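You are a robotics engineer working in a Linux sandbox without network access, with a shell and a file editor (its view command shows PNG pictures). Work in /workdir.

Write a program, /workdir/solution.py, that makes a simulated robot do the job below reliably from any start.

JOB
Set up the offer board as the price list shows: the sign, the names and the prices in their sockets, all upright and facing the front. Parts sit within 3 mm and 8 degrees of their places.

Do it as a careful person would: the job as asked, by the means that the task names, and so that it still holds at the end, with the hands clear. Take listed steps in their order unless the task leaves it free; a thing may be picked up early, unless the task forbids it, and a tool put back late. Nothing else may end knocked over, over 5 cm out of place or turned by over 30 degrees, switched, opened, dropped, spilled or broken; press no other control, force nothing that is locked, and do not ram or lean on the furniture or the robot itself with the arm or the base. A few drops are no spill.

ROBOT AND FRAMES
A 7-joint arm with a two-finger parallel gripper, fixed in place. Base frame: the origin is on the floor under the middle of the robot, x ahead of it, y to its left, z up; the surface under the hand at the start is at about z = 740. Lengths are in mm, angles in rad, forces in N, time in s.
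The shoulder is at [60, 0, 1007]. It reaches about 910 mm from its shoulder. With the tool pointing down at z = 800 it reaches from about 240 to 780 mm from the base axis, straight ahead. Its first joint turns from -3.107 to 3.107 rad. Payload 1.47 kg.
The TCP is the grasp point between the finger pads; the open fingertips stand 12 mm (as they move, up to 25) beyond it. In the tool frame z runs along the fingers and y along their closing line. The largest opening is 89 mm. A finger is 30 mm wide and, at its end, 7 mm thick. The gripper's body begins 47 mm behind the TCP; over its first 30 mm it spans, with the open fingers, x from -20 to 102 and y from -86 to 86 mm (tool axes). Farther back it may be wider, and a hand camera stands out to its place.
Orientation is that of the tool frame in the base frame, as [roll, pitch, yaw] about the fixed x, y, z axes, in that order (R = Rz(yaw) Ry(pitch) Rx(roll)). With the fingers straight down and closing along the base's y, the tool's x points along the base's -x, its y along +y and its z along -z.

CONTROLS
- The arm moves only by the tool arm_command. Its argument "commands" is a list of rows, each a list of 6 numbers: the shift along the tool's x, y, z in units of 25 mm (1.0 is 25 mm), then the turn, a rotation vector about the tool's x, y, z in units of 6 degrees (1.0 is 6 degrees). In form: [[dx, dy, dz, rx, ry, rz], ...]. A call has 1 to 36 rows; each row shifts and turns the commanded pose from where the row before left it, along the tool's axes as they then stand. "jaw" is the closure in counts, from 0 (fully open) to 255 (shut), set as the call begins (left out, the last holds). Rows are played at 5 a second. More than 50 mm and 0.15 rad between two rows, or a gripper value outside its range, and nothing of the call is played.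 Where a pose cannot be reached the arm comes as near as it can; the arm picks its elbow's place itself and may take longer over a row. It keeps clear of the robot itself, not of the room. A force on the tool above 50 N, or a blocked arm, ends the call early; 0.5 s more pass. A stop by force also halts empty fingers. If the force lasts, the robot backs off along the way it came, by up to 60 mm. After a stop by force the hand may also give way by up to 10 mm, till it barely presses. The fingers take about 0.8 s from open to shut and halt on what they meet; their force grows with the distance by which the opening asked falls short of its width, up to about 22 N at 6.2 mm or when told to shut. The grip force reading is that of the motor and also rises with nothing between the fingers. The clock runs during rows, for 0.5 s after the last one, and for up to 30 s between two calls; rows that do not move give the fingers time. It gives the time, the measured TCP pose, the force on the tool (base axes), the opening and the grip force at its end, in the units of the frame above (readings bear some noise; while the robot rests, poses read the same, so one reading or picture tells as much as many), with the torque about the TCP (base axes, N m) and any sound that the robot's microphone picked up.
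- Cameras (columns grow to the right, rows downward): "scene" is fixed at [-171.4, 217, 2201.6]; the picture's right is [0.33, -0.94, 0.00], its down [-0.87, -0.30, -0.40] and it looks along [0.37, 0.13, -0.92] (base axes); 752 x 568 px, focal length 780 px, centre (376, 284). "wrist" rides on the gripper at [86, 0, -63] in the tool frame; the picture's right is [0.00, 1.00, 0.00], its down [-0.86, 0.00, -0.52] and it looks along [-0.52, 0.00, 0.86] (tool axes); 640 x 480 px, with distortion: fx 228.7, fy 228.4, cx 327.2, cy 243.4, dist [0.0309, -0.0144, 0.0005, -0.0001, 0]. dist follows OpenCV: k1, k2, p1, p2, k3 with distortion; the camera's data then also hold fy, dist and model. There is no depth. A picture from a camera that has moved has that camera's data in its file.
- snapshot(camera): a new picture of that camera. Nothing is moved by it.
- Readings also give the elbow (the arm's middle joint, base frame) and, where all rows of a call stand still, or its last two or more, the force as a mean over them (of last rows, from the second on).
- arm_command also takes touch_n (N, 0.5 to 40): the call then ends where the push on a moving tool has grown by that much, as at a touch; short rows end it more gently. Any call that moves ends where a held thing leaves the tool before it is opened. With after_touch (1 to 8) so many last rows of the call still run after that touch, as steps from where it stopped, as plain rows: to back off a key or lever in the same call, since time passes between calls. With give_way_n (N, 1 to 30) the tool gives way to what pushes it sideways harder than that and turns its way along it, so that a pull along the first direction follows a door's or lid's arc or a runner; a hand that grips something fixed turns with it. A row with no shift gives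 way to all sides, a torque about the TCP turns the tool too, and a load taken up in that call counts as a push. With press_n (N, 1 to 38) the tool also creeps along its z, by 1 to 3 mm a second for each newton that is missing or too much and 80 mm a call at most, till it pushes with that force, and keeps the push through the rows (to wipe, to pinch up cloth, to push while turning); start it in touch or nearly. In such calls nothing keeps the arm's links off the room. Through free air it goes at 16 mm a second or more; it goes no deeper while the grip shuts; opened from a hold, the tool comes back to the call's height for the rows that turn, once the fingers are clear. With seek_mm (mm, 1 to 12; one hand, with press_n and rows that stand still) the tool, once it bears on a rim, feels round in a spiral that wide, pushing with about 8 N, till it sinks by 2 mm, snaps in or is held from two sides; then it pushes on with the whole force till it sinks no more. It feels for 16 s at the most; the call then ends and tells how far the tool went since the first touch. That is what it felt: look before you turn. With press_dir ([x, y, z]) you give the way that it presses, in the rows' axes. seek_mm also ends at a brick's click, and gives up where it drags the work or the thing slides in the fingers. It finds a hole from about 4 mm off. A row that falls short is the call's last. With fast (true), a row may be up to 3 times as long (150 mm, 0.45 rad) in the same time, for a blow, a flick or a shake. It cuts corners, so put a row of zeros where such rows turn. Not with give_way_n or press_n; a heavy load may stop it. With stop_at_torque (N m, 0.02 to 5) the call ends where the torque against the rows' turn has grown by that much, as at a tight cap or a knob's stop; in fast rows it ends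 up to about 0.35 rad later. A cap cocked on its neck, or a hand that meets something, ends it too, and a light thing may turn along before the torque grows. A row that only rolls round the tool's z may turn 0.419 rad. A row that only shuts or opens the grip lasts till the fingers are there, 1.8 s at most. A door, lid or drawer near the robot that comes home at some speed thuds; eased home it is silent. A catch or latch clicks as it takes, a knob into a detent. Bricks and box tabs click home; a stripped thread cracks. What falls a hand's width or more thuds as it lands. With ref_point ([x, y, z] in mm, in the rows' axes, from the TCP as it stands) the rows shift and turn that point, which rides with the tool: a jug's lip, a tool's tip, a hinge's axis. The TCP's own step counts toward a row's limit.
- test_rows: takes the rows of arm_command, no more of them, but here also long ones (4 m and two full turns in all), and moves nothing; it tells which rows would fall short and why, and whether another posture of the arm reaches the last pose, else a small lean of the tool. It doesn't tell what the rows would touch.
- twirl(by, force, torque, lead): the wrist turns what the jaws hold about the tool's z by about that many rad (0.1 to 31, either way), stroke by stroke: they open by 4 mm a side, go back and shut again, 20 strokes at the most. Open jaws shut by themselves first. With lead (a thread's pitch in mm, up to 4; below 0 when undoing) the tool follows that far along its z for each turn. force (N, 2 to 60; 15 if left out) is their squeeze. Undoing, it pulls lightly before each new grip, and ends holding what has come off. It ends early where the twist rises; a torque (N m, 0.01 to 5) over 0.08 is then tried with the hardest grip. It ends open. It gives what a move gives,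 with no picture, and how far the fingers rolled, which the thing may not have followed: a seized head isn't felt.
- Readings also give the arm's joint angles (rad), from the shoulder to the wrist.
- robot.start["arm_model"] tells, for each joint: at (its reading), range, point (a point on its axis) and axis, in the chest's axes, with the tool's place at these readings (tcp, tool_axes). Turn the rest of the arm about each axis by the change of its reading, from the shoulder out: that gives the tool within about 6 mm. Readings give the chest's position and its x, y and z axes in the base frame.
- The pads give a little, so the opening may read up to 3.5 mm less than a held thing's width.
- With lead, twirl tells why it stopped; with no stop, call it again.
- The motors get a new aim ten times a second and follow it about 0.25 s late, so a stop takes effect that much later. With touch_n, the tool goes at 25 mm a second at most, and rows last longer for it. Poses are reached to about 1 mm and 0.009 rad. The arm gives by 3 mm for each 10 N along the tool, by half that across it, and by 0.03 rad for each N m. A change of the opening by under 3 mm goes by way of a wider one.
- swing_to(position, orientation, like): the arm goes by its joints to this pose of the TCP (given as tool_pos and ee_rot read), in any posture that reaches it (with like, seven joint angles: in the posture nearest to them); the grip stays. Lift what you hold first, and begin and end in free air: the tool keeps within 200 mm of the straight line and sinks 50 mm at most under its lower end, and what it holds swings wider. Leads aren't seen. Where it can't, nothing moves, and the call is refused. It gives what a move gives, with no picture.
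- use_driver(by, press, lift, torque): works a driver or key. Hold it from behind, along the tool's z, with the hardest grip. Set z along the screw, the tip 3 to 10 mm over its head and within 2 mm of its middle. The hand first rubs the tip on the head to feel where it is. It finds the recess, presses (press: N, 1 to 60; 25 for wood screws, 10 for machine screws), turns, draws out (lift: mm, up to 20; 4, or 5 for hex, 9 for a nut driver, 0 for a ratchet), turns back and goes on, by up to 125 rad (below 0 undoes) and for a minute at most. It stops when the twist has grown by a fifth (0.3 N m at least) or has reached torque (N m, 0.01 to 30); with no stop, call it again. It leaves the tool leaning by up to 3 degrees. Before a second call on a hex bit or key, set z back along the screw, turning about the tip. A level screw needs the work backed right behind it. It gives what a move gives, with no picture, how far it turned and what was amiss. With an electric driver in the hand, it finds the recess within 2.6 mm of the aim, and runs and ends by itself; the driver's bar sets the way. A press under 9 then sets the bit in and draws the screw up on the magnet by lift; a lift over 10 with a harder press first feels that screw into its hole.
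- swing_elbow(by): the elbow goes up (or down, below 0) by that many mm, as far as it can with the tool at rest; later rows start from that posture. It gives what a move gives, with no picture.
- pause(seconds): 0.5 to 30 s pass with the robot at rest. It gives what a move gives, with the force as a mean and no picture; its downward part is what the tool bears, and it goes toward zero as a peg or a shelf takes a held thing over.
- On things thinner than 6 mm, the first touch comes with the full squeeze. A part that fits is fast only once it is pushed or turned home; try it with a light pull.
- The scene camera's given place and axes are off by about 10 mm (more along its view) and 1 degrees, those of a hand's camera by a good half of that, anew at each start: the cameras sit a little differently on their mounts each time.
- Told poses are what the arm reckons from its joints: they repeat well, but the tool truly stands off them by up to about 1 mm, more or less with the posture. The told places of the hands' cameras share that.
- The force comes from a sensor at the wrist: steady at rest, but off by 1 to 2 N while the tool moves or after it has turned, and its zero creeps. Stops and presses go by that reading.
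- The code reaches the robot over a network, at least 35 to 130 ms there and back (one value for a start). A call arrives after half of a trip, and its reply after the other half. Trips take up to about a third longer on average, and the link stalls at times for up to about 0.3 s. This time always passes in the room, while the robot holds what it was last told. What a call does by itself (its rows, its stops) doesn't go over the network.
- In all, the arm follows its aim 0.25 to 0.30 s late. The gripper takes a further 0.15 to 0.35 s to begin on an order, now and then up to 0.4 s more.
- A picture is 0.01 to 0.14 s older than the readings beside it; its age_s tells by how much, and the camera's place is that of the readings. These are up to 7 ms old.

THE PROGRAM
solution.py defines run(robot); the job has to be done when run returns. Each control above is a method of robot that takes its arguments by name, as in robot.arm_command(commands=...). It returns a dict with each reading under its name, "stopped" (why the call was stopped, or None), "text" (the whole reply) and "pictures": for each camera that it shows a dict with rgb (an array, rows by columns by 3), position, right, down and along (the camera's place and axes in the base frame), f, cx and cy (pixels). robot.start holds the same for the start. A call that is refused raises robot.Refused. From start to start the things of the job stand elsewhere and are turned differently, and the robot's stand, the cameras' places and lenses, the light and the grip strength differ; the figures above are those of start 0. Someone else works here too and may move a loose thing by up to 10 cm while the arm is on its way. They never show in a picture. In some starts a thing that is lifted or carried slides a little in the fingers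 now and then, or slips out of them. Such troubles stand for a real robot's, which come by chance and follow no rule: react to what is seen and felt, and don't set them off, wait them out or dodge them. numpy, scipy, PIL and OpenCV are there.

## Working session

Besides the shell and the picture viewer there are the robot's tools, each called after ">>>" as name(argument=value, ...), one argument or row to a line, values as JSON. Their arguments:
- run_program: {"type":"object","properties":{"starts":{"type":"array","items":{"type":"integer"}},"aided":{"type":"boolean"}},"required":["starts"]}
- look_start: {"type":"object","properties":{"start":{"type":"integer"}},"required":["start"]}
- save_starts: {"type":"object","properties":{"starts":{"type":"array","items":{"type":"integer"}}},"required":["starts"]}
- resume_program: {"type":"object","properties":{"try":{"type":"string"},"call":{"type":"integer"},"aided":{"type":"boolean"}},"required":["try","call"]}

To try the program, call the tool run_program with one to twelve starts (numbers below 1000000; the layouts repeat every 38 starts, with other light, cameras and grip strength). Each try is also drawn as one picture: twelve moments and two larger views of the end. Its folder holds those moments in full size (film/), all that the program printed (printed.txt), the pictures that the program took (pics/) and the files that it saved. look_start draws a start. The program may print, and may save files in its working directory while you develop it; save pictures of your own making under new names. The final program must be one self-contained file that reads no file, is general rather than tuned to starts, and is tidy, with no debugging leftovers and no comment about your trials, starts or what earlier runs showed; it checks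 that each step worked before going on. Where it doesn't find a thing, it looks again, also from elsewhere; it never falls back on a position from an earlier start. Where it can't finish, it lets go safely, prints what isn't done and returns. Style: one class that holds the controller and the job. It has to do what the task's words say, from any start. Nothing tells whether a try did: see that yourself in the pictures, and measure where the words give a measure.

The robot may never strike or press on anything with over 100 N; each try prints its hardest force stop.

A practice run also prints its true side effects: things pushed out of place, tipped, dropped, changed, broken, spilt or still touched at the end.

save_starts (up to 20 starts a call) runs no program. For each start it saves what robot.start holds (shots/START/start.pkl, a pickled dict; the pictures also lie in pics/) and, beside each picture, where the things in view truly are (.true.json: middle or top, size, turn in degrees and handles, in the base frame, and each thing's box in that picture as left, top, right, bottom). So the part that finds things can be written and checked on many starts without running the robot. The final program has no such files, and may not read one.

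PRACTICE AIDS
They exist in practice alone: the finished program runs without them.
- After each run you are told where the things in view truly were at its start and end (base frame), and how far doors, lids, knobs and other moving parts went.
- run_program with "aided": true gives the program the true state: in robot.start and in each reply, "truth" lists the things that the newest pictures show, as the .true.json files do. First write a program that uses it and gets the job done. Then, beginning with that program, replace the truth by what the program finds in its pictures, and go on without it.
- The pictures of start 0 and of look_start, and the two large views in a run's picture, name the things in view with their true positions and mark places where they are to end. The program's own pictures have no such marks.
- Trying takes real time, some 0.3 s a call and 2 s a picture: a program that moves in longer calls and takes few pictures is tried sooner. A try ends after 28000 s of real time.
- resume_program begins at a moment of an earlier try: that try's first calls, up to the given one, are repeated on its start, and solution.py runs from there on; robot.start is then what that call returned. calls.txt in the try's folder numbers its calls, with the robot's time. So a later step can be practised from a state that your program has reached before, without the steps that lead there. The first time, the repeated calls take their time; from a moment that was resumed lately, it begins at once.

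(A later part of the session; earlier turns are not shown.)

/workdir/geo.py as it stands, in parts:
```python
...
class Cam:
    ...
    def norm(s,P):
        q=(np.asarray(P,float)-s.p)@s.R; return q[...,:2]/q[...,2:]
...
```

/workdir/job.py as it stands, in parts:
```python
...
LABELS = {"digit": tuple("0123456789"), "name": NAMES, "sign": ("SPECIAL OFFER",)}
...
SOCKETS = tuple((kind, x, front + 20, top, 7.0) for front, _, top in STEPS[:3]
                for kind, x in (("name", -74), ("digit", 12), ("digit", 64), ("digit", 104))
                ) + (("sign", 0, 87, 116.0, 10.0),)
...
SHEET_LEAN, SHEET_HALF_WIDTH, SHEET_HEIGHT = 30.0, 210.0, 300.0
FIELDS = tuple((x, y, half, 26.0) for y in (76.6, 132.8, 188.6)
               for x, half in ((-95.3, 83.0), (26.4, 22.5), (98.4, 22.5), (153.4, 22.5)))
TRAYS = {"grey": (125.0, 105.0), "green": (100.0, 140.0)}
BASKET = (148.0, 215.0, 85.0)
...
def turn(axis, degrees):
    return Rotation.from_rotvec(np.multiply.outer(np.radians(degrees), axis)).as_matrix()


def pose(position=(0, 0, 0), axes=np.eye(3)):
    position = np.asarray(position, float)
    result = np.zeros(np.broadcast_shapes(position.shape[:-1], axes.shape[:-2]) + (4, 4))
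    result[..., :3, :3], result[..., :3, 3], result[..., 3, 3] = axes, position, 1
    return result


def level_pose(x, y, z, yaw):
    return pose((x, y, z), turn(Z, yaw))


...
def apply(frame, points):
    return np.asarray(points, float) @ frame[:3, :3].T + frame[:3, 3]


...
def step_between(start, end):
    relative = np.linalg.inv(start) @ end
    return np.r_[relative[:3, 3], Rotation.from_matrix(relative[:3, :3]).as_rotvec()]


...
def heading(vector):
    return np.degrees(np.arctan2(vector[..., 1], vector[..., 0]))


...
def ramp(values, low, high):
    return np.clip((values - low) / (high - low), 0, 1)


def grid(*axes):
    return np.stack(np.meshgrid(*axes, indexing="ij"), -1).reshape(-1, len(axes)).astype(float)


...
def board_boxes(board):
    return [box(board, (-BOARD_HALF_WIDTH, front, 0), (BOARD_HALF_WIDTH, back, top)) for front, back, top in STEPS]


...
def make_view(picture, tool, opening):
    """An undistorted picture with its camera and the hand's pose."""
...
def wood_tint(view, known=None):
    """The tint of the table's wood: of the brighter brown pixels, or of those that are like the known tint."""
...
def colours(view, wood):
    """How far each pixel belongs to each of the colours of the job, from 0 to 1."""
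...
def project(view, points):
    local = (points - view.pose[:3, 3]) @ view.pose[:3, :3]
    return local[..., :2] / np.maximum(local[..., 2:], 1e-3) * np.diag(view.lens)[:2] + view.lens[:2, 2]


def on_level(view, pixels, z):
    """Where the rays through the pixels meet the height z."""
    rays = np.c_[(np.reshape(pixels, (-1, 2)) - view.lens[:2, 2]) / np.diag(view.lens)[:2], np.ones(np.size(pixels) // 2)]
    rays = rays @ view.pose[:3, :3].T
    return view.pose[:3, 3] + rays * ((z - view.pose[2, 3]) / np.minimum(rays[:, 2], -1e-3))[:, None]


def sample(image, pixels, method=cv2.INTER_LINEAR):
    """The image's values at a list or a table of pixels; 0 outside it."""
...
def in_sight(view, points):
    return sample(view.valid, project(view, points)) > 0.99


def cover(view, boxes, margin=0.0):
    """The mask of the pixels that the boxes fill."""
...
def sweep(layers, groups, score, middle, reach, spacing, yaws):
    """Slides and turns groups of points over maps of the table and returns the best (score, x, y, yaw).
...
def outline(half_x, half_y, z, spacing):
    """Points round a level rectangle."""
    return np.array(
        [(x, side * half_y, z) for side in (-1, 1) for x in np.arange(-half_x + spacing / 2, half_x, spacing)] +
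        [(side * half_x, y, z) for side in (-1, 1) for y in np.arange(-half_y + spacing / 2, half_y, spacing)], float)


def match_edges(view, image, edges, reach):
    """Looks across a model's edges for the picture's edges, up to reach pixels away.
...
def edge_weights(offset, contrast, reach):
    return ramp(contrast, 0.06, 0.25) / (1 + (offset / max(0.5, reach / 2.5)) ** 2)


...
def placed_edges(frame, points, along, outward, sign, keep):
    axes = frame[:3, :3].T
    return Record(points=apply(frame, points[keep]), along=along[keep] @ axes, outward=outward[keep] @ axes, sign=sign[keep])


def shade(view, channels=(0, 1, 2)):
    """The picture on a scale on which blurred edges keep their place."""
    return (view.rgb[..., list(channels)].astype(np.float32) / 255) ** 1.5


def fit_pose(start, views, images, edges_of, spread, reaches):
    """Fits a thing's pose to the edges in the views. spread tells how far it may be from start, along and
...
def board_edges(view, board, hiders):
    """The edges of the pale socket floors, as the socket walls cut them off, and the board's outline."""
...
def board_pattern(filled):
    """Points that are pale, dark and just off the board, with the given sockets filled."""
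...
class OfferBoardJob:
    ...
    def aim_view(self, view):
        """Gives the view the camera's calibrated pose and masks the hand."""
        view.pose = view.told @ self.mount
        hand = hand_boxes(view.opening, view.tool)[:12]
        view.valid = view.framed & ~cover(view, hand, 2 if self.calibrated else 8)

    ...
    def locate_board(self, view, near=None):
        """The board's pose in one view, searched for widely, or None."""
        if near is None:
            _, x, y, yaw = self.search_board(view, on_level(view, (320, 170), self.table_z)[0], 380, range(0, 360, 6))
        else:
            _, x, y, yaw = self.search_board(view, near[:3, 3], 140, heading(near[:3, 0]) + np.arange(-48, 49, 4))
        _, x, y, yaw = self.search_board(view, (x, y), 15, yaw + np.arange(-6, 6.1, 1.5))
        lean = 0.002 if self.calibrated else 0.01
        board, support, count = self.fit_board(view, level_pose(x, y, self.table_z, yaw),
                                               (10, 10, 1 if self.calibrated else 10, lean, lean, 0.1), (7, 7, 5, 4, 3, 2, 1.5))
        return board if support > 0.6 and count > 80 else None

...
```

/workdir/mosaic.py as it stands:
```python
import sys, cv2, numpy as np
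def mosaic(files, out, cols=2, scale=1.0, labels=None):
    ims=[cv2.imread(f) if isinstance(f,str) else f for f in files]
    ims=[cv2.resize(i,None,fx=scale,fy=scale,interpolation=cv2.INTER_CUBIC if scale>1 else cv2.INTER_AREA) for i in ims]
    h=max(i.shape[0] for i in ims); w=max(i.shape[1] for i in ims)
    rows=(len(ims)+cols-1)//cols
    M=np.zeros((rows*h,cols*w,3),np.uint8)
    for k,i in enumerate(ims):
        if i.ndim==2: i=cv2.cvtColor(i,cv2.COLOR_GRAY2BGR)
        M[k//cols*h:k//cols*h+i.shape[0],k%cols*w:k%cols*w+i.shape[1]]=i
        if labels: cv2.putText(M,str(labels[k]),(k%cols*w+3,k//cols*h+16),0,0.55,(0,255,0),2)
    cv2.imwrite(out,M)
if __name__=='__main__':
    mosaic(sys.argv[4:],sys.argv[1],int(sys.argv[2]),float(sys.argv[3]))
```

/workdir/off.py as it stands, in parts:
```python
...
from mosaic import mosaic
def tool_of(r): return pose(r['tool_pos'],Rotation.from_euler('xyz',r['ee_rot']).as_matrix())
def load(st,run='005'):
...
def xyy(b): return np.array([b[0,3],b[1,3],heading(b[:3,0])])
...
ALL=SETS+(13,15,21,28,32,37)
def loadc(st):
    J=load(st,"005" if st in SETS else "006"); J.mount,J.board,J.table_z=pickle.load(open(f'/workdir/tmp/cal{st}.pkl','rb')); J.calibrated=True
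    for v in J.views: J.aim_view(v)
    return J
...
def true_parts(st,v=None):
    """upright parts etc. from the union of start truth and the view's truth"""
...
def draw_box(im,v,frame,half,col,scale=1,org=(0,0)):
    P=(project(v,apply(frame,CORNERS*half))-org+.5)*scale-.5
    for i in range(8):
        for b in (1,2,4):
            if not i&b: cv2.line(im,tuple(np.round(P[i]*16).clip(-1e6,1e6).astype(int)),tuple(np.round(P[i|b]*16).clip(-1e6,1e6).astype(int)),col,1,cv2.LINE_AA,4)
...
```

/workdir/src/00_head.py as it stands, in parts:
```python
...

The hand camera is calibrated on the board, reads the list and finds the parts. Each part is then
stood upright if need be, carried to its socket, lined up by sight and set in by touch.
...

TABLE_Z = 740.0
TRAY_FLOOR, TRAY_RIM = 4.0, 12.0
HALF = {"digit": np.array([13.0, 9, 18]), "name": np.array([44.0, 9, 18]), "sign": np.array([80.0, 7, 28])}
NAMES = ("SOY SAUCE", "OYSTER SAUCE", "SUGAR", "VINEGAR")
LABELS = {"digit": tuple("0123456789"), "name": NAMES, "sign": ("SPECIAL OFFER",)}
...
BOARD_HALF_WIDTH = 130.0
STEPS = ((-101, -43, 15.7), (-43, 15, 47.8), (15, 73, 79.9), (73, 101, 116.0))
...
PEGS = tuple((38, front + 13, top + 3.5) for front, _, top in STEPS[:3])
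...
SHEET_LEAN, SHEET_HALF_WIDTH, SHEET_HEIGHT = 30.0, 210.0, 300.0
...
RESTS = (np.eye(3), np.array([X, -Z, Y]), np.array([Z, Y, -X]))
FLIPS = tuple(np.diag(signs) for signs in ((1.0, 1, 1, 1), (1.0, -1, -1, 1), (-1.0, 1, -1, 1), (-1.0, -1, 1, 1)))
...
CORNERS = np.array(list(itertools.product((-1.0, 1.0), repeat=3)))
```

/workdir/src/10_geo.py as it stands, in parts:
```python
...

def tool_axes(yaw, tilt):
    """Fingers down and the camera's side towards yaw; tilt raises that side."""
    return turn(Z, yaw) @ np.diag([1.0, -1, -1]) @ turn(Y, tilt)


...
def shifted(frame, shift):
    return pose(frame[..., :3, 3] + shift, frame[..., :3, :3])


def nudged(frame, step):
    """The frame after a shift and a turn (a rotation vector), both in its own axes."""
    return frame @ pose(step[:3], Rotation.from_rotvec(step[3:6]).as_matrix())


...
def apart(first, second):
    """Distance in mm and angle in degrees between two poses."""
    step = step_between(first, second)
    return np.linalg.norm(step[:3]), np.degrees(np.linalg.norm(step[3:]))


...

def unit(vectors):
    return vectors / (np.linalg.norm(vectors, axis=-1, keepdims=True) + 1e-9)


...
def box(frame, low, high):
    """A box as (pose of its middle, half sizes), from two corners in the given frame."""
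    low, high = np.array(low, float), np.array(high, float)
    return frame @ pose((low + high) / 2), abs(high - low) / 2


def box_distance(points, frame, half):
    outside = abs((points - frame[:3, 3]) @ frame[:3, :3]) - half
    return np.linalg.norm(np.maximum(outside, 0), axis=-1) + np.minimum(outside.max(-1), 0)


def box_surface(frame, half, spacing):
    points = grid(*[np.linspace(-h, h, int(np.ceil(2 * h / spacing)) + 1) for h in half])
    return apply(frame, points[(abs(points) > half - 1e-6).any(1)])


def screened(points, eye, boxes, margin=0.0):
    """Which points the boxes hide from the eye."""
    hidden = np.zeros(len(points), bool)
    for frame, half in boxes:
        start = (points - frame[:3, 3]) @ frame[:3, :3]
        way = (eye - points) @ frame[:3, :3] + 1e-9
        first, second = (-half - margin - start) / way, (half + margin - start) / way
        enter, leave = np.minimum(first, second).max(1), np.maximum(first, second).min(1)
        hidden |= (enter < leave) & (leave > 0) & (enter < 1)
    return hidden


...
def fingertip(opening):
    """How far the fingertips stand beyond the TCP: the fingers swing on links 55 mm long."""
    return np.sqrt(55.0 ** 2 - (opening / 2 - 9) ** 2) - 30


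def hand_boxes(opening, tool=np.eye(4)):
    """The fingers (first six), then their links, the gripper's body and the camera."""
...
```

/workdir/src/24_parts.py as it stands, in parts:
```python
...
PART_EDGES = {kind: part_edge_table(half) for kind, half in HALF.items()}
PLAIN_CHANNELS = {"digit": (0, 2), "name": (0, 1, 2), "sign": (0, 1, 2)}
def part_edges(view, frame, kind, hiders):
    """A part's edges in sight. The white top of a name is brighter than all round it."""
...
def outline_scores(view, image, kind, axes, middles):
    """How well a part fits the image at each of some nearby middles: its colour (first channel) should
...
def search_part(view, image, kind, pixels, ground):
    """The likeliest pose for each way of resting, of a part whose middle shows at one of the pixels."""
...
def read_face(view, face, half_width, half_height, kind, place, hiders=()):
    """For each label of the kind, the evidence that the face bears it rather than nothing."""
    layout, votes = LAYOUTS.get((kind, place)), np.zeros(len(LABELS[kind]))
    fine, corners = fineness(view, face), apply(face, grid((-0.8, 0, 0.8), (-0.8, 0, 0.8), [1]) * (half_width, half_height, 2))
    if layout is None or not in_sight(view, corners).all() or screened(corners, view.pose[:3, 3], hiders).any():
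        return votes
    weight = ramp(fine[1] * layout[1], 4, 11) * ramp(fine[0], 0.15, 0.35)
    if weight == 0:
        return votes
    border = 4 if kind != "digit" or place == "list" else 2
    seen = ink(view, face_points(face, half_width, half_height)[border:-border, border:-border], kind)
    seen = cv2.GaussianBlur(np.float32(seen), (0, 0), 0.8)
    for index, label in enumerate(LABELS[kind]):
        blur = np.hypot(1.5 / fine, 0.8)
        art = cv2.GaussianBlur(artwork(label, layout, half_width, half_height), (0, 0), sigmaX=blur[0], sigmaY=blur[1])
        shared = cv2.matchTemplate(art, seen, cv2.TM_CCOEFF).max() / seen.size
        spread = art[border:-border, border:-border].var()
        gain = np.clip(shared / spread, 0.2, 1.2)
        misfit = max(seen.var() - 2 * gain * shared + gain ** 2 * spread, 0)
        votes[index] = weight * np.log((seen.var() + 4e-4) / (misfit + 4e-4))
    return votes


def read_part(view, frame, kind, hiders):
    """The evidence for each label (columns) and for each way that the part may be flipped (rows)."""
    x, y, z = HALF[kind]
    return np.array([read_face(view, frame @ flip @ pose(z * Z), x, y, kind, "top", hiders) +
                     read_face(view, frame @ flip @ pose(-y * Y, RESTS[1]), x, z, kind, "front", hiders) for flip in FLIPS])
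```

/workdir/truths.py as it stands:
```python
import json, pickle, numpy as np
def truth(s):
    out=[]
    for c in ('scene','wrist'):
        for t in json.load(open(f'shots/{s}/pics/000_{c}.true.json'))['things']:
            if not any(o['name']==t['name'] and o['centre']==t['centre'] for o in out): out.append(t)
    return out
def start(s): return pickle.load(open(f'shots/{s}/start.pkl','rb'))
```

```bash
cd /workdir && sed -i 's/gain = np.clip(shared \/ spread, 0.2, 1.2)/gain = np.clip(shared \/ spread, 0.12, 1.2)/' src/24_parts.py && cat > src/26_furn.py <<'E'


def table_layers(views, maps_of, hiders):
    """A function that sums, over the views, whether a point is in sight and the values of some maps there."""
    images = [np.dstack([np.ones(view.valid.shape), *maps_of(view)]).astype(np.float32)
              * (view.valid & ~cover(view, hiders, 4))[..., None] for view in views]
    return lambda points: sum(sample(image, project(view, points)) for view, image in zip(views, images))


def mean_of(group, channel):
    """A map's mean under a group of points, drawn to 0 where few of them are in sight."""
    return group[..., channel] / (group[..., 0] + 0.15)


def find_level(layers, groups, score, middle, reach, yaw_range):
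    """A coarse and a fine sweep. Gives the score and the pose."""
    _, x, y, yaw = sweep(layers, groups, score, middle, reach, 10, range(0, yaw_range, 6))
    best, x, y, yaw = sweep(layers, groups, score, (x, y, middle[2]), 20, 2.5, yaw + np.arange(-8, 8.1, 1))
    return best, level_pose(x, y, middle[2], yaw)


def find_tray(views, colour, middle, hiders):
    half_x, half_y = TRAYS[colour]
    layers = table_layers(views, lambda view: [getattr(view.maps, colour), view.maps.wood], hiders)
    groups = [np.concatenate([outline(half_x + way * gap, half_y + way * gap, 8, 30) for gap in (3, 14)]) for way in (-1, 1)]
    score, frame = find_level(layers, groups, lambda inner, outer: mean_of(inner, 1) - mean_of(outer, 1)
                              + (mean_of(outer, 2) - mean_of(inner, 2)) / 2, middle, 550, 180)
    return Record(pose=frame, half=(half_x, half_y), score=score) if score > 0.55 else None


def find_basket(views, middle, hiders):
    half_x, half_y, height = BASKET
    layers = table_layers(views, lambda view: [np.maximum(view.maps.red, view.maps.blue), view.maps.grey, view.maps.wood], hiders)
    groups = [grid(np.linspace(-100, 100, 5), np.linspace(-160, 160, 7), [height]),
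              outline(half_x - 5, half_y - 5, height, 30), outline(half_x + 25, half_y + 25, height, 30)]
    score, frame = find_level(layers, groups, lambda inner, rim, outer: mean_of(inner, 1) + mean_of(rim, 2) - mean_of(rim, 3)
                              + (mean_of(outer, 3) - mean_of(outer, 2)) / 2, middle, 750, 180)
    if score < 0.7:
        return None
    layers = table_layers(views, lambda view: [np.clip(view.maps.light, -0.5, 0.6) * view.maps.grey + view.maps.grey / 2], hiders)
    groups = [outline(half_x + gap, half_y + gap, height, 15) for gap in (-2, -10, 6)]
    _, x, y, yaw = sweep(layers, groups, lambda rim, inner, outer: 2 * mean_of(rim, 1) - mean_of(inner, 1) - mean_of(outer, 1),
                         frame[:3, 3], 30, 2, heading(frame[:3, 0]) + np.arange(-8, 8.1, 1))
    print(round(score,2),step_between(frame,level_pose(x, y, middle[2], yaw))[[0,1,5]])
    return level_pose(x, y, middle[2], yaw)


SHEET = pose(3.5 * Z, turn(X, 90 - SHEET_LEAN))


def sheet_edges(view, stand):
    """The edges of the list's pale fields on their dark ground, and the ground's own."""
    rows = []
    for x, y, half_x, half_y, sign in [(x, 132.7, half, 82.1, -1) for x, _, half, _ in FIELDS[:4]] + [(0, 154.2, 190, 108.2, 1)]:
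        for point in outline(half_x, half_y, 0, 20):
            outward = np.sign(point) * (abs(point) == (half_x, half_y, 1))
            rows.append([*(point + (x, y, 0)), *np.cross(Z, outward), *outward, sign])
    rows = np.array(rows)
    keep = in_sight(view, apply(stand @ SHEET, rows[:, :3])) & ((rows[:, 7] == 0) | (rows[:, 1] > 60))
    return placed_edges(stand @ SHEET, rows[:, :3], rows[:, 3:6], rows[:, 6:9], rows[:, 9], keep)


def find_list(views, middle, hiders):
    """The pose of the foot of the price list, or None."""
    layers = table_layers(views, lambda view: [view.maps.digit, view.maps.grey, ramp(view.maps.light, -0.2, -0.5)], hiders)
    rows = [y for _, y, _, _ in FIELDS[::4]]
    groups = [np.r_[grid([x + dx for x, _, _, _ in FIELDS[1:4] for dx in (-10, 10)], rows, [0]), grid(range(-100, 101, 50), [238], [0])],
              np.r_[grid(range(-160, -20, 30), rows, [0]), grid(range(-180, 181, 60), (15, 280), [0])],
              np.r_[grid((-4, 55, 68, 183), rows, [0]), grid((-170, -140, 140, 170), [238], [0])]]
    score, stand = find_level(layers, [apply(SHEET, group) for group in groups], lambda printed, pale, dark: mean_of(printed, 1)
                              + mean_of(pale, 2) + mean_of(dark, 3) - mean_of(dark, 1) - mean_of(pale, 1), middle, 750, 360)
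    stand, support, count = fit_pose(stand, views, [shade(view) for view in views], sheet_edges,
                                     (10, 10, 3, 0.01, 0.005, 0.05), (4, 3, 2, 1.5))
    print('list',round(score,2),round(support,2),count,xyy_(stand))
    return stand if support > 0.5 and count > 50 else None

def xyy_(b): return np.array([b[0,3],b[1,3],b[2,3],heading(b[:3,0])])

def read_list(views, stand):
    """The label of each field of the list, or None where the views leave it in doubt."""
    labels = []
    for (x, y, half_x, half_y), socket in zip(FIELDS, SOCKETS):
        kind = socket[0]
        votes = sum(read_face(view, stand @ SHEET @ pose((x, y, 0)), half_x, half_y, kind, "list") for view in views)
        second, best = np.sort(votes)[-2:]
        labels.append(LABELS[kind][votes.argmax()] if best > 0.5 and best - second > 0.3 else None)
        labels[-1]=(labels[-1],round(float(best-second),1))
    return labels
E
cat > t12.py <<'E'
from off import *
ims=[]
for st in ALL:
    J=loadc(st); V=[v for v in J.views if v.tag in('survey','out')]
    for v in V: v.maps=colours(v,v.wood)
    b=[J.locate_board(v) for v in V[:2]]; b=[x for x in b if x is not None][-1]
    hid=board_boxes(b); mid=np.r_[b[:2,3],J.table_z]
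    t=time.time(); T=[find_tray(V[:3],c,mid,hid) for c in TRAYS]; t1=time.time()
    tt={t['name']:t for v in J.views for t in v.truth+truth(st)}
    print(st,[None if t is None else ((xyy(t.pose)-[*tt[n]['centre'][:2],tt[n]['yaw']]+[0,0,90])%[1e9,1e9,180]*[0,0,1]+np.r_[t.pose[:2,3]-tt[n]['centre'][:2],-90]).round(1).tolist()+[round(float(t.score),2)] for t,n in zip(T,('number tray','name tray')) if n in tt])
    B=find_basket(V,mid,hid); t2=time.time(); L=find_list(V,mid,hid); t3=time.time()
    if L is not None: print('  ',[a for a,_ in read_list(V,L)],min(b for _,b in read_list(V,L)),np.diff([t,t1,t2,t3,time.time()]))
    if B is not None:
        v=min(V,key=lambda v:np.linalg.norm(project(v,B[:3,3])-(320,200))); im=v.rgb[...,::-1].copy()
        im=(255*(im/255.)**.7).astype(np.uint8)
        draw_box(im,v,B@pose(85*Z),np.array([148,215,0.]),(0,255,0)); ims.append(im[:320,140:])
mosaic(ims,'tmp/a.png',4,1)
E
python t12.py
```

```text
25 [[-0.2, 1.4, 0.0, 1.01], [-1.7, -0.6, 0.0, 0.92]]
1.27 [-8.47  0.44 -0.07]
list 1.9 1.0 68 [264.82 723.   740.61 -55.19]
   [None, '3', '6', '0', None, None, None, '0', None, None, None, None] 0.0 [0.1  0.14 0.24 0.1 ]
22 [[1.5, 0.2, 0.0, 0.99], [0.5, 0.2, 0.0, 1.01]]
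1.26 [ 0.    0.   -0.02]Traceback (most recent call last):
  File "/workdir/t12.py", line 11, in <module>
    B=find_basket(V,mid,hid); t2=time.time(); L=find_list(V,mid,hid); t3=time.time()
                                                ~~~~~~~~~^^^^^^^^^^^
  File "/workdir/job.py", line 638, in find_list
    stand, support, count = fit_pose(stand, views, [shade(view) for view in views], sheet_edges,
                            ~~~~~~~~^^^^^^^^^^^^^^^^^^^^^^^^^^^^^^^^^^^^^^^^^^^^^^^^^^^^^^^^^^^^
                                     (10, 10, 3, 0.01, 0.005, 0.05), (4, 3, 2, 1.5))
                                     ^^^^^^^^^^^^^^^^^^^^^^^^^^^^^^^^^^^^^^^^^^^^^^^
  File "/workdir/job.py", line 371, in fit_pose
    offset, contrast, slope = match_edges(view, image, edges, reach)
                              ~~~~~~~~~~~^^^^^^^^^^^^^^^^^^^^^^^^^^^
  File "/workdir/job.py", line 326, in match_edges
    profile = sum(sample(image, line + side * along[:, None], cv2.INTER_CUBIC) for side in (-1, 0, 1)) / 3
              ~~~^^^^^^^^^^^^^^^^^^^^^^^^^^^^^^^^^^^^^^^^^^^^^^^^^^^^^^^^^^^^^^^^^^^^^^^^^^^^^^^^^^^^^
  File "/workdir/job.py", line 326, in <genexpr>
    profile = sum(sample(image, line + side * along[:, None], cv2.INTER_CUBIC) for side in (-1, 0, 1)) / 3
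                  ~~~~~~^^^^^^^^^^^^^^^^^^^^^^^^^^^^^^^^^^^^^^^^^^^^^^^^^^^^^^
  File "/workdir/job.py", line 258, in sample
    table = np.clip(pixels, -1e4, 1e4).astype(np.float32).reshape(len(pixels), -1, 2)
ValueError: cannot reshape array of size 0 into shape (0,newaxis,2)
```

View /workdir/tmp/a.png

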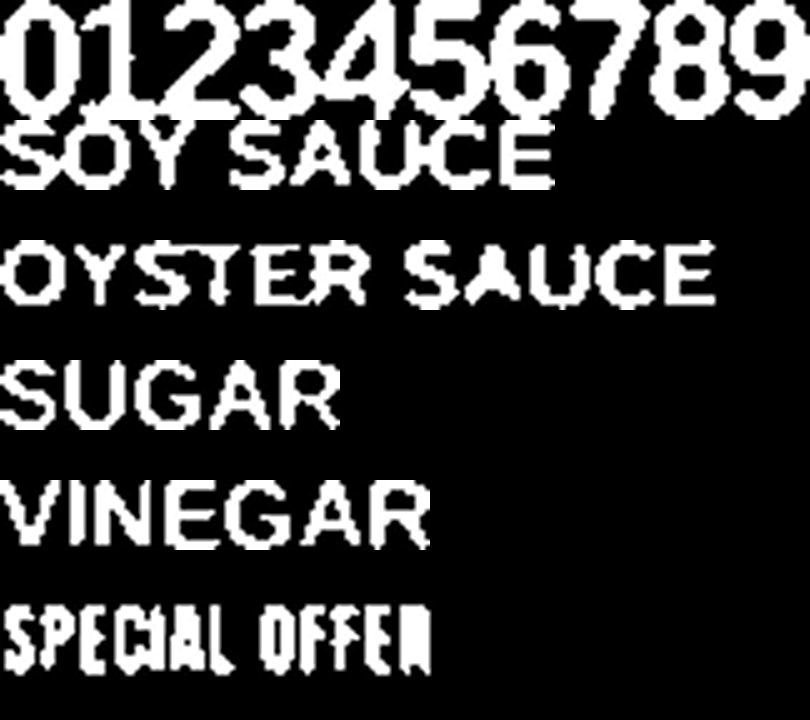

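```bash
cd /workdir && python - <<'E'
s=open('/workdir/src/20_img.py').read()
s=s.replace('''    table = np.clip(pixels, -1e4, 1e4).astype(np.float32).reshape(len(pixels), -1, 2)
    if not table.size:
        return np.zeros(pixels.shape[:-1] + image.shape[2:], np.float32)
''','''    if not pixels.size:
        return np.zeros(pixels.shape[:-1] + image.shape[2:], np.float32)
    table = np.clip(pixels, -1e4, 1e4).astype(np.float32).reshape(len(pixels), -1, 2)
''')
open('/workdir/src/20_img.py','w').write(s)
E
python t12.py
```

```text
25 [[-0.2, 1.4, 0.0, 1.01], [-1.7, -0.6, 0.0, 0.92]]
1.27 [-8.47  0.44 -0.07]
list 1.9 1.0 68 [264.82 723.   740.61 -55.19]
   [None, '3', '6', '0', None, None, None, '0', None, None, None, None] 0.0 [0.1  0.13 0.22 0.1 ]
22 [[1.5, 0.2, 0.0, 0.99], [0.5, 0.2, 0.0, 1.01]]
1.26 [ 0.    0.   -0.02]
list 1.95 1.0 19 [389.34 755.63 740.34 -32.86]
6 [[0.3, 2.2, 1.0, 0.89], [-0.2, -0.3, 0.0, 1.11]]
1.55 [-2.    0.03 -0.02]
list 2.26 0.93 43 [707.07 444.03 740.82 -86.28]
19 [[-0.4, 3.8, 0.0, 1.02], [0.6, 1.8, 0.0, 0.96]]
1.12 [  5.31 -33.52   0.14]
list 1.74 0.23 47 [921.72 204.61 739.78 135.38]
7 [[2.0, 0.9, 0.0, 1.02], [2.0, 0.4, -1.0, 1.02]]
1.15 [  7.52 -33.22   0.14]
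list 1.44 0.14 49 [744.32 271.21 741.06 -44.26]
18 [[1.1, 2.1, 0.0, 1.13], [-0.4, 1.6, 0.0, 0.98]]
1.21 [-13.79 -11.57  -0.09]
list 1.82 0.2 20 [ 789.28  541.67  739.86 -124.51]
14 [[-1.1, 2.7, 0.0, 1.01], [-2.6, 0.7, 1.0, 0.9]]
1.29 [-2.88 -2.78 -0.02]
list 1.62 0.13 108 [678.56 308.51 740.63 -90.51]
3 [[-0.1, 2.0, 0.0, 1.04], [0.9, -0.0, 0.0, 1.2]]
1.16 [ 9.45 -3.28 -0.14]
list 1.76 0.34 32 [ 816.15  380.53  740.88 -118.02]
13 [[-1.6, 1.1, 0.0, 1.1], [-0.6, 0.6, 0.0, 0.98]]
1.51 [-1.49 -4.22 -0.02]
list 2.24 0.97 237 [260.31 821.71 743.4  -46.16]
   ['SUGAR', '3', '6', '0', 'OYSTER SAUCE', '5', '8', '0', 'SOY SAUCE', '7', '9', '5'] 0.8 [0.11 0.16 0.3  0.31]
15 [[1.2, -2.3, -1.0, 1.02], [-1.3, -0.3, 0.0, 1.09]]
1.57 [-8. -2.  0.]
list 2.38 0.93 397 [653.13 289.48 742.46 -88.51]
   ['SUGAR', '3', '6', '0', 'OYSTER SAUCE', '5', '8', '0', 'SOY SAUCE', '7', '9', '5'] 1.1 [0.09 0.14 0.32 0.56]
21 [[-1.0, 0.4, 0.0, 1.17], [2.5, -1.1, 0.0, 0.97]]
1.49 [-2.88 -2.78 -0.02]
list 2.53 1.0 223 [252.28 942.89 741.83 -46.29]
   ['SUGAR', '3', '6', '0', 'OYSTER SAUCE', '5', '8', '0', 'SOY SAUCE', '7', '9', '5'] 0.6 [0.1  0.15 0.31 0.31]
28 [[-0.4, -2.1, 0.0, 1.12], [-0.9, -2.6, 0.0, 0.95]]
1.51 [ -1.41 -15.56   0.  ]
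list 2.5 0.93 292 [355.64 728.05 741.57 -44.84]
   ['SUGAR', '3', '6', '0', 'OYSTER SAUCE', '5', '8', '0', 'SOY SAUCE', '7', '9', '5'] 1.0 [0.1  0.15 0.3  0.43]
32 [[0.2, 3.0, 1.0, 1.0], [-1.3, 1.0, -1.0, 1.03]]
1.61 [2. 0. 0.]
list 2.86 0.97 358 [670.35 504.27 742.92 -91.14]
   ['SUGAR', '3', '6', '0', 'OYSTER SAUCE', '5', '8', '0', 'SOY SAUCE', '7', '9', '5'] 0.6 [0.09 0.15 0.31 0.52]
37 [[3.4, 0.9, 0.0, 1.06], [1.4, 0.9, 0.0, 0.92]]
1.45 [ -2.83 -16.97   0.  ]
list 2.27 0.99 233 [361.71 817.16 745.07 -45.92]
   ['SUGAR', '3', '6', '0', 'OYSTER SAUCE', '5', '8', '0', 'SOY SAUCE', '7', '9', '5'] 0.8 [0.09 0.15 0.3  0.31]
```

View /workdir/tmp/a.png

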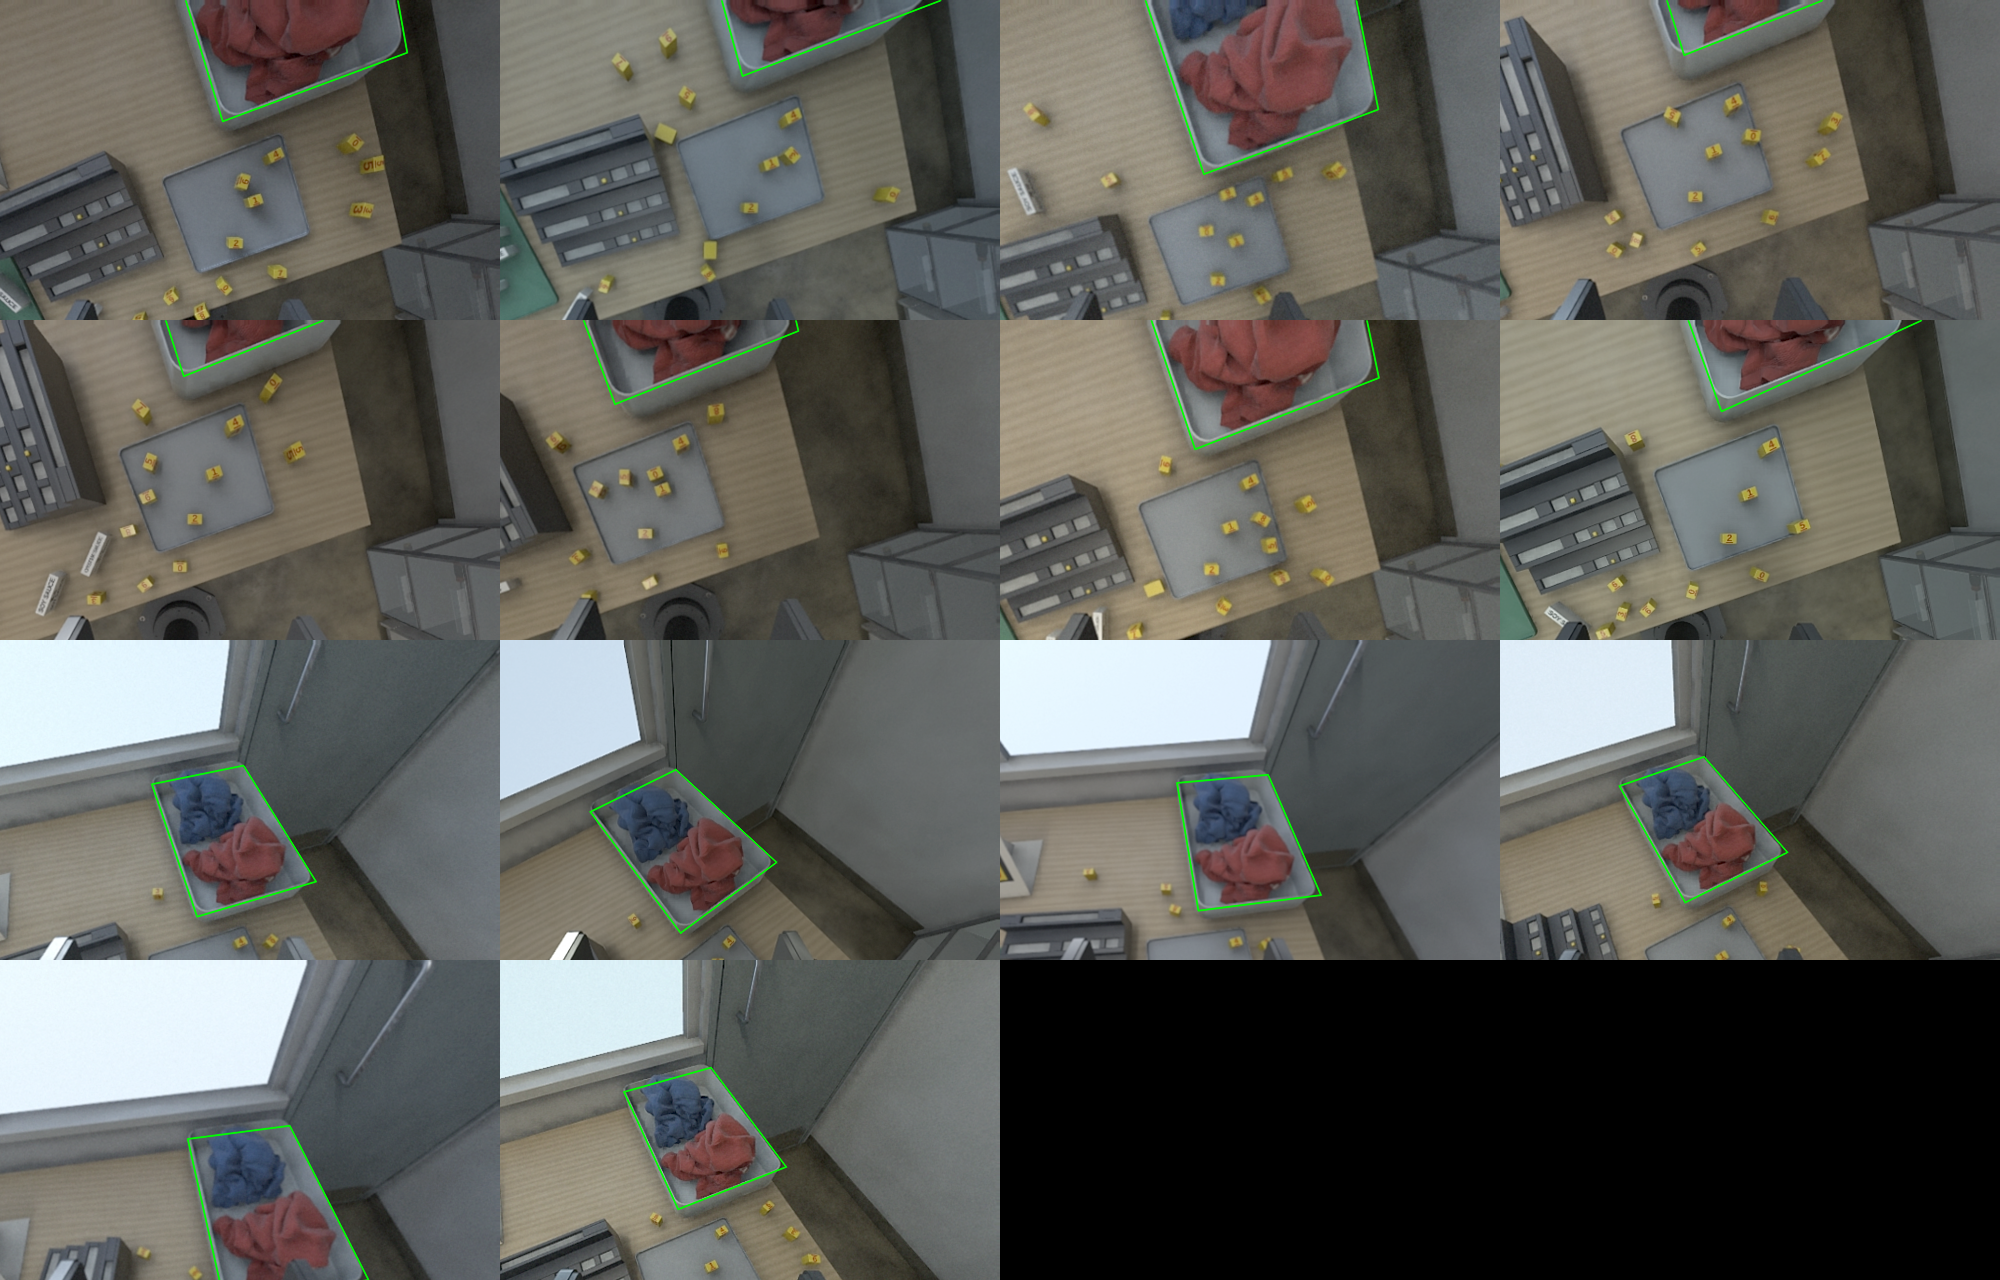

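```bash
cd /workdir && python - <<'E'
from truths import *
s=start(0); m=s['arm_model']
print(np.round(m['range'],2).tolist()); print(np.round(m['point']).tolist(), m['tcp']); print({k:v for k,v in s.items() if k not in('pictures','arm_model','text','truth')})
import pickle
L=pickle.load(open('runs/006_start13/log.pkl','rb')); print(L[3][1]['text'])
E
ls runs/006_start13; head -5 runs/006_start13/calls.txt
```

```text
[[-3.05, 3.05], [-2.02, 2.06], [-3.05, 3.05], [-0.05, 3.16], [-3.05, 3.05], [-1.66, 3.11], [-3.05, 3.05]]
[[60.0, 0.0, 0.0], [60.0, 0.0, 0.0], [38.0, -14.0, 292.0], [82.0, 14.0, 296.0], [381.0, 197.0, 278.0], [381.0, 197.0, 278.0], [446.0, 237.0, 180.0]] [445.7, 237.1, 30.7]
{'stopped': None, 'time': 0.0, 'tool_pos': [445.7, 237.3, 1037.7], 'ee_rot': [-3.142, 0.0, 3.141], 'ft_force': [0.0, 0.0, 0.0], 'torque': [0.0, 0.0, 0.0], 'grip_width': 88.8, 'finger_force': 0.1, 'joint angles': [0.552, -0.089, 0.0, 1.937, 0.0, 1.293, -2.59], 'elbow': [82.0, 14.1, 1303.9], 'chest position': [0.0, -0.1, 1007.0], 'chest axes': [[1.0, 0.0, 0.0], [0.0, 1.0, 0.0], [0.0, 0.0, 1.0]]}
time: 9.3
tool_pos: [165.5, 487.6, 1200.5]
ee_rot: [3.14, -1.014, 1.363]
ft_force: [1.9, -0.9, -0.6]
torque: [0.18, 0.14, 0.27]
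grip_width: 88.9
finger_force: 0.0
joint angles: [1.34, -0.525, 0.016, 2.377, 0.037, 0.276, -0.033]
elbow: [36.0, -97.9, 1286.9]
chest position: [-0.2, 0.1, 1007.2]
chest axes: [[1.0, 0.0, 0.0], [0.0, 1.0, 0.0], [0.0, 0.0, 1.0]]
calls.txt
film
film.png
log.pkl
pics
printed.txt
solution.py
1 3.5 s swing_to
2 3.5 s snapshot
3 5.9 s swing_to
4 6.0 s snapshot
5 7.6 s swing_to
```

```bash
cd /workdir && python - <<'E'
s=open('/workdir/src/26_furn.py').read()
import re
s=s.replace("    print(round(score,2),step_between(frame,level_pose(x, y, middle[2], yaw))[[0,1,5]])\n","")
s=s.replace("    print('list',round(score,2),round(support,2),count,xyy_(stand))\n","")
s=s.replace("def xyy_(b): return np.array([b[0,3],b[1,3],b[2,3],heading(b[:3,0])])\n","")
s=s.replace("        labels[-1]=(labels[-1],round(float(best-second),1))\n","")
s=s.replace("    score, stand = find_level","    _, stand = find_level").replace("half=(half_x, half_y), score=score)","half=(half_x, half_y))")
open('/workdir/src/26_furn.py','w').write(s)

s=open('/workdir/src/10_geo.py').read()
a=s.index('def box_surface'); b=s.index('def screened')
s=s[:a]+'''def box_gaps(frames, halves, others, other_halves):
    """The gap between each box and each of the others, as seen along their faces' normals; below 0 they overlap."""
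    axes = np.swapaxes(frames[..., None, :3, :3], -1, -2) @ others[:, :3, :3]
    way = others[:, :3, 3] - frames[..., None, :3, 3]
    own = abs(way[..., None, :] @ frames[..., None, :3, :3])[..., 0, :] - (abs(axes) @ other_halves[..., None])[..., 0]
    theirs = abs(way[..., None, :] @ others[:, :3, :3])[..., 0, :] - (halves[:, None, None] @ abs(axes))[..., 0, :]
    return np.maximum((own - halves[:, None]).max(-1), (theirs - other_halves).max(-1))


def clearance(tools, carried, obstacles):
    """For each pose of the tool, the least gap between the boxes that it carries and the obstacles."""
    middle = tools[:, :3, 3].mean(0)
    reach = np.linalg.norm(tools[:, :3, 3] - middle, axis=1).max() + 230
    near = [(frame, half) for frame, half in obstacles if box_distance(middle, frame, half) < reach]
    if not near:
        return np.full(len(tools), 50.0)
    frames, halves = map(np.array, zip(*carried))
    return box_gaps(tools[:, None] @ frames, halves, *map(np.array, zip(*near))).min((1, 2))


'''+s[b:]
s=s.replace('''def unit(vectors):''','''def polar(radius, azimuth, z):
    return np.array([SHOULDER[0] + radius * np.cos(np.radians(azimuth)), SHOULDER[1] + radius * np.sin(np.radians(azimuth)), z])


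def levelled(frame):
    """The frame turned the least way that stands one of its axes upright."""
    axis = abs(frame[2, :3]).argmax()
    up = frame[:3, axis] * np.sign(frame[2, axis])
    return pose(frame[:3, 3], turn(unit(np.cross(up, Z)), np.degrees(np.arccos(min(up[2], 1)))) @ frame[:3, :3])


def unit(vectors):''')
open('/workdir/src/10_geo.py','w').write(s)
s=open('/workdir/src/00_head.py').read()
s=s.replace("TABLE_Z = 740.0\n","TABLE_Z = 740.0\nSHOULDER = np.array([60.0, 0, 1007])\nOPEN = 88.8\n")
open('/workdir/src/00_head.py','w').write(s)
E
cat > src/30_grips.py <<'E'


# ---------------------------------------------------------------- ways to hold a part

@functools.lru_cache(None)
def all_grips(kind):
    """Poses of the tool in a part's frame, the width between the pads, and a cost that is low for a firm grip."""
    half, poses, widths, costs = HALF[kind], [], [], []
    for axis in np.flatnonzero(half < 30):
        width, first, second = 2 * half[axis], np.eye(3)[axis - 1], np.eye(3)[axis - 2]
        steps = [np.unique(np.r_[0, [way * (h - inset) for inset in (3, 7, 11, 15, 28, 50) if inset < h for way in (-1, 1)]])
                 for h in half[[axis - 1, axis - 2]]]
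        middles = grid(*steps) @ [first, second]
        pad = grid(np.linspace(-13, 13, 7), [0], np.linspace(-13, 9, 7))
        for side, angle in itertools.product((-1, 1), range(0, 360, 10)):
            closing = side * np.eye(3)[axis]
            axes = np.array([np.cross(closing, first), closing, first]).T @ turn(Y, angle)
            overlap = (abs(middles[:, None] + pad @ axes.T) < half).all(2).mean(1)
            tools = pose(middles - (fingertip(width) - 10) * axes[:, 2], axes)
            keep = (overlap > 0.25) & (clearance(tools, hand_boxes(width)[10:], [(np.eye(4), half)]) > 4)
            poses.append(tools[keep])
            widths.append(np.full(keep.sum(), width))
            costs.append(2 * np.maximum(0.65 - overlap[keep], 0) + np.linalg.norm(middles[keep] * (1, 1, 0.3), axis=1) / 30)
    return Record(poses=np.concatenate(poses), widths=np.concatenate(widths), costs=np.concatenate(costs))


def grip_costs(kind, frame, floor):
    """What each grip costs at a part that rests on a floor: infinite if the fingers cannot come at it that way."""
    grips = all_grips(kind)
    tools = frame @ grips.poses
    tilt = np.degrees(np.arctan2(tools[:, 2, 0], -tools[:, 2, 2]))
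    room = tools[:, 2, 3] + fingertip(grips.widths) * tools[:, 2, 2] - 15 * abs(tools[:, 2, 0]) - floor
    cost = abs(tilt) / 40 + np.maximum(6 - room, 0) / 6
    return np.where((abs(tools[:, 2, 1]) < 0.6) & (tilt > -62) & (tilt < 72) & (room > 2.5), cost, np.inf)


def backed(tools, distance):
    """The poses from which the hand comes to the given ones: partly from behind, partly from above."""
    return shifted(tools, distance * unit(Z - tools[..., :3, 2]))
E
cat > src/40_job.py <<'E'


# ---------------------------------------------------------------- the controller and the job

class OfferBoardJob:
    def __init__(self, robot):
        self.robot = robot
        self.reading = robot.start
        self.opening = OPEN
        self.held = None
        self.mount, self.calibrated, self.wood = np.eye(4), False, None
        self.table_z = TABLE_Z
        self.board = self.stand = self.basket = None
        self.trays, self.parts, self.views = [], [], []
        self.wanted = [None] * len(SOCKETS)

    # ------------------------------------------------------------ the arm

    @property
    def tool(self):
        return pose(self.reading["tool_pos"], Rotation.from_euler("xyz", self.reading["ee_rot"]).as_matrix())

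    def forward(self, angles):
        """For rows of joint angles: the tool's pose, and a point on each joint's axis with that axis."""
        model, chest = self.robot.start["arm_model"], np.array(self.robot.start["chest position"])
        axes, shift, points, ways = np.tile(np.eye(3), (len(angles), 1, 1)), 0, [], []
        for point, way, change in zip(model["point"] + chest, unit(np.array(model["axis"])), (angles - model["at"]).T):
            points.append(axes @ point + shift)
            ways.append(axes @ way)
            axes = Rotation.from_rotvec(ways[-1] * change[:, None]).as_matrix() @ axes
            shift = points[-1] - axes @ point
        tool_axes_at_start = Rotation.from_matrix(np.array(model["tool_axes"]).T).as_matrix()
        return pose(axes @ (model["tcp"] + chest) + shift, axes @ tool_axes_at_start), np.stack(points, 1), np.stack(ways, 1)

    def inverse(self, tools):
        """Joint angles with the elbow up for poses of the tool, and whether they reach those with room to spare."""
        azimuth = np.radians(heading(tools[:, :3, 3] - 200 * tools[:, :3, 2] - SHOULDER))
        angles, free = np.tile([0, 0.3, 0, 1.7, 0, 1.1, 0], (len(tools), 1)), [0, 1, 3, 4, 5, 6]
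        angles[:, 0], angles[:, 6] = azimuth, azimuth - np.radians(heading(tools[:, :3, 1]) + 90)
        for _ in range(25):
            reached, points, ways = self.forward(angles)
            error = np.c_[(tools - reached)[:, :3, 3] / 300,
                          Rotation.from_matrix(tools[:, :3, :3] @ np.swapaxes(reached[:, :3, :3], 1, 2)).as_rotvec()]
            if abs(error).max() < 1e-3:
                break
            slopes = np.concatenate([np.cross(ways, reached[:, None, :3, 3] - points) / 300, ways], 2)[:, free]
            step = np.linalg.solve(slopes @ np.swapaxes(slopes, 1, 2) + 1e-3 * np.eye(6), slopes @ error[..., None])[..., 0]
            angles[:, free] += step / np.maximum(1, abs(step).max(1) / 0.4)[:, None]
        angles[:, 6] = (angles[:, 6] + np.pi) % (2 * np.pi) - np.pi
        low, high = np.array(self.robot.start["arm_model"]["range"]).T
        within = ((angles > low + 0.1) & (angles < high - 0.1)).all(1) & (angles[:, 3] < 2.62)
        return angles, within & (abs(error).max(1) < 3e-3)

    def reachable(self, tools, obstacles):
        """Which poses the arm reaches with its forearm and wrist clear of the obstacles, and the joint angles."""
        angles, good = self.inverse(tools)
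        points = self.forward(angles)[1]
        limb = np.stack([(points[:, 3] + points[:, 5]) / 2, points[:, 5], points[:, 6]], 1)
        for frame, half in obstacles:
            good &= box_distance(limb, frame, half).min(1) > 65
        return good, angles

    def carried(self, opening=None):
        """The hand and what it holds, as boxes in the tool's frame."""
        if self.held is not None:
            return hand_boxes(self.held.width) + [(self.held.in_hand, HALF[self.held.kind])]
        return hand_boxes(self.opening if opening is None else opening)

    def rows_through(self, waypoints, stride=40.0):
        rows, here = [], self.tool
        for goal in waypoints:
            step = step_between(here, goal)
            count = int(max(np.linalg.norm(step[:3]) / stride, np.linalg.norm(step[3:]) / 0.14)) + 1
            poses = [nudged(here, step * k / count) for k in range(count + 1)]
            rows += [(step_between(a, b) / np.repeat((25, np.radians(6)), 3)).tolist() for a, b in zip(poses, poses[1:])]
            here = goal
        return rows

    def play(self, rows, **options):
        """Plays rows and tells whether a touch ended them. Anything else that stops the arm is a mishap."""
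        for first in range(0, len(rows), 36):
            self.reading = self.robot.arm_command(commands=rows[first:first + 36], **options)
            stopped = self.reading["stopped"]
            if self.held is not None and self.reading["grip_width"] < self.held.width - 6:
                self.held = None
                raise RuntimeError("the part slipped out of the fingers")
            if stopped:
                if "touch_n" not in options:
                    raise RuntimeError(f"the arm was stopped: {stopped}")
                return True
        return False

    def move(self, *waypoints, stride=40.0, **options):
        return self.play(self.rows_through(waypoints, stride), **options)

    def set_opening(self, opening):
        if abs(opening - self.opening) > 0.5:
            still = 2 + int(abs(opening - self.reading["grip_width"]) / 25)
            self.opening = opening
            self.play([[0.0] * 6] * still, jaw=int(np.clip(round((OPEN - opening) / 0.347), 0, 255)))

    def route(self, goal, angles):
        """Waypoints to a pose: up, across as low as is safe for what stands about, and down."""
        start, now = self.tool, np.array(self.reading["joint angles"])
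        count = int(max(abs(angles - now).max() / 0.11, apart(start, goal)[0] / 30)) + 2
        path = self.forward(np.linspace(now, angles, count))[0]
        path[:, 2, 3] = np.linspace(start[2, 3], goal[2, 3], count)
        path[0], path[-1] = start, goal
        obstacles, carried = self.obstacles() + self.airspace(), self.carried()
        low = np.arange(count)
        while len(low):
            low = low[(clearance(path[low], carried, obstacles) < 15) & (path[low, 2, 3] < self.table_z + 480)]
            path[low, 2, 3] += 10
        heights = path[:, 2, 3]
        heights = np.maximum.reduce([heights, np.r_[heights[1:], 0], np.r_[0, heights[:-1]]])
        path[:, 2, 3] = np.minimum(np.maximum.accumulate(heights), np.maximum.accumulate(heights[::-1])[::-1])
        return path

    def travel(self, goal, descend=True):
        """Goes to a pose, or stays above it at a height that is safe for the way there."""
        angles, good = self.inverse(goal[None])
        if not good[0]:
            raise RuntimeError("a pose is out of reach")
        path = self.route(goal, angles[0])
        goal = goal if descend else path[-1]
        waypoints = [path[0], *path, path[-1], goal, goal]
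        rows = self.rows_through(waypoints)
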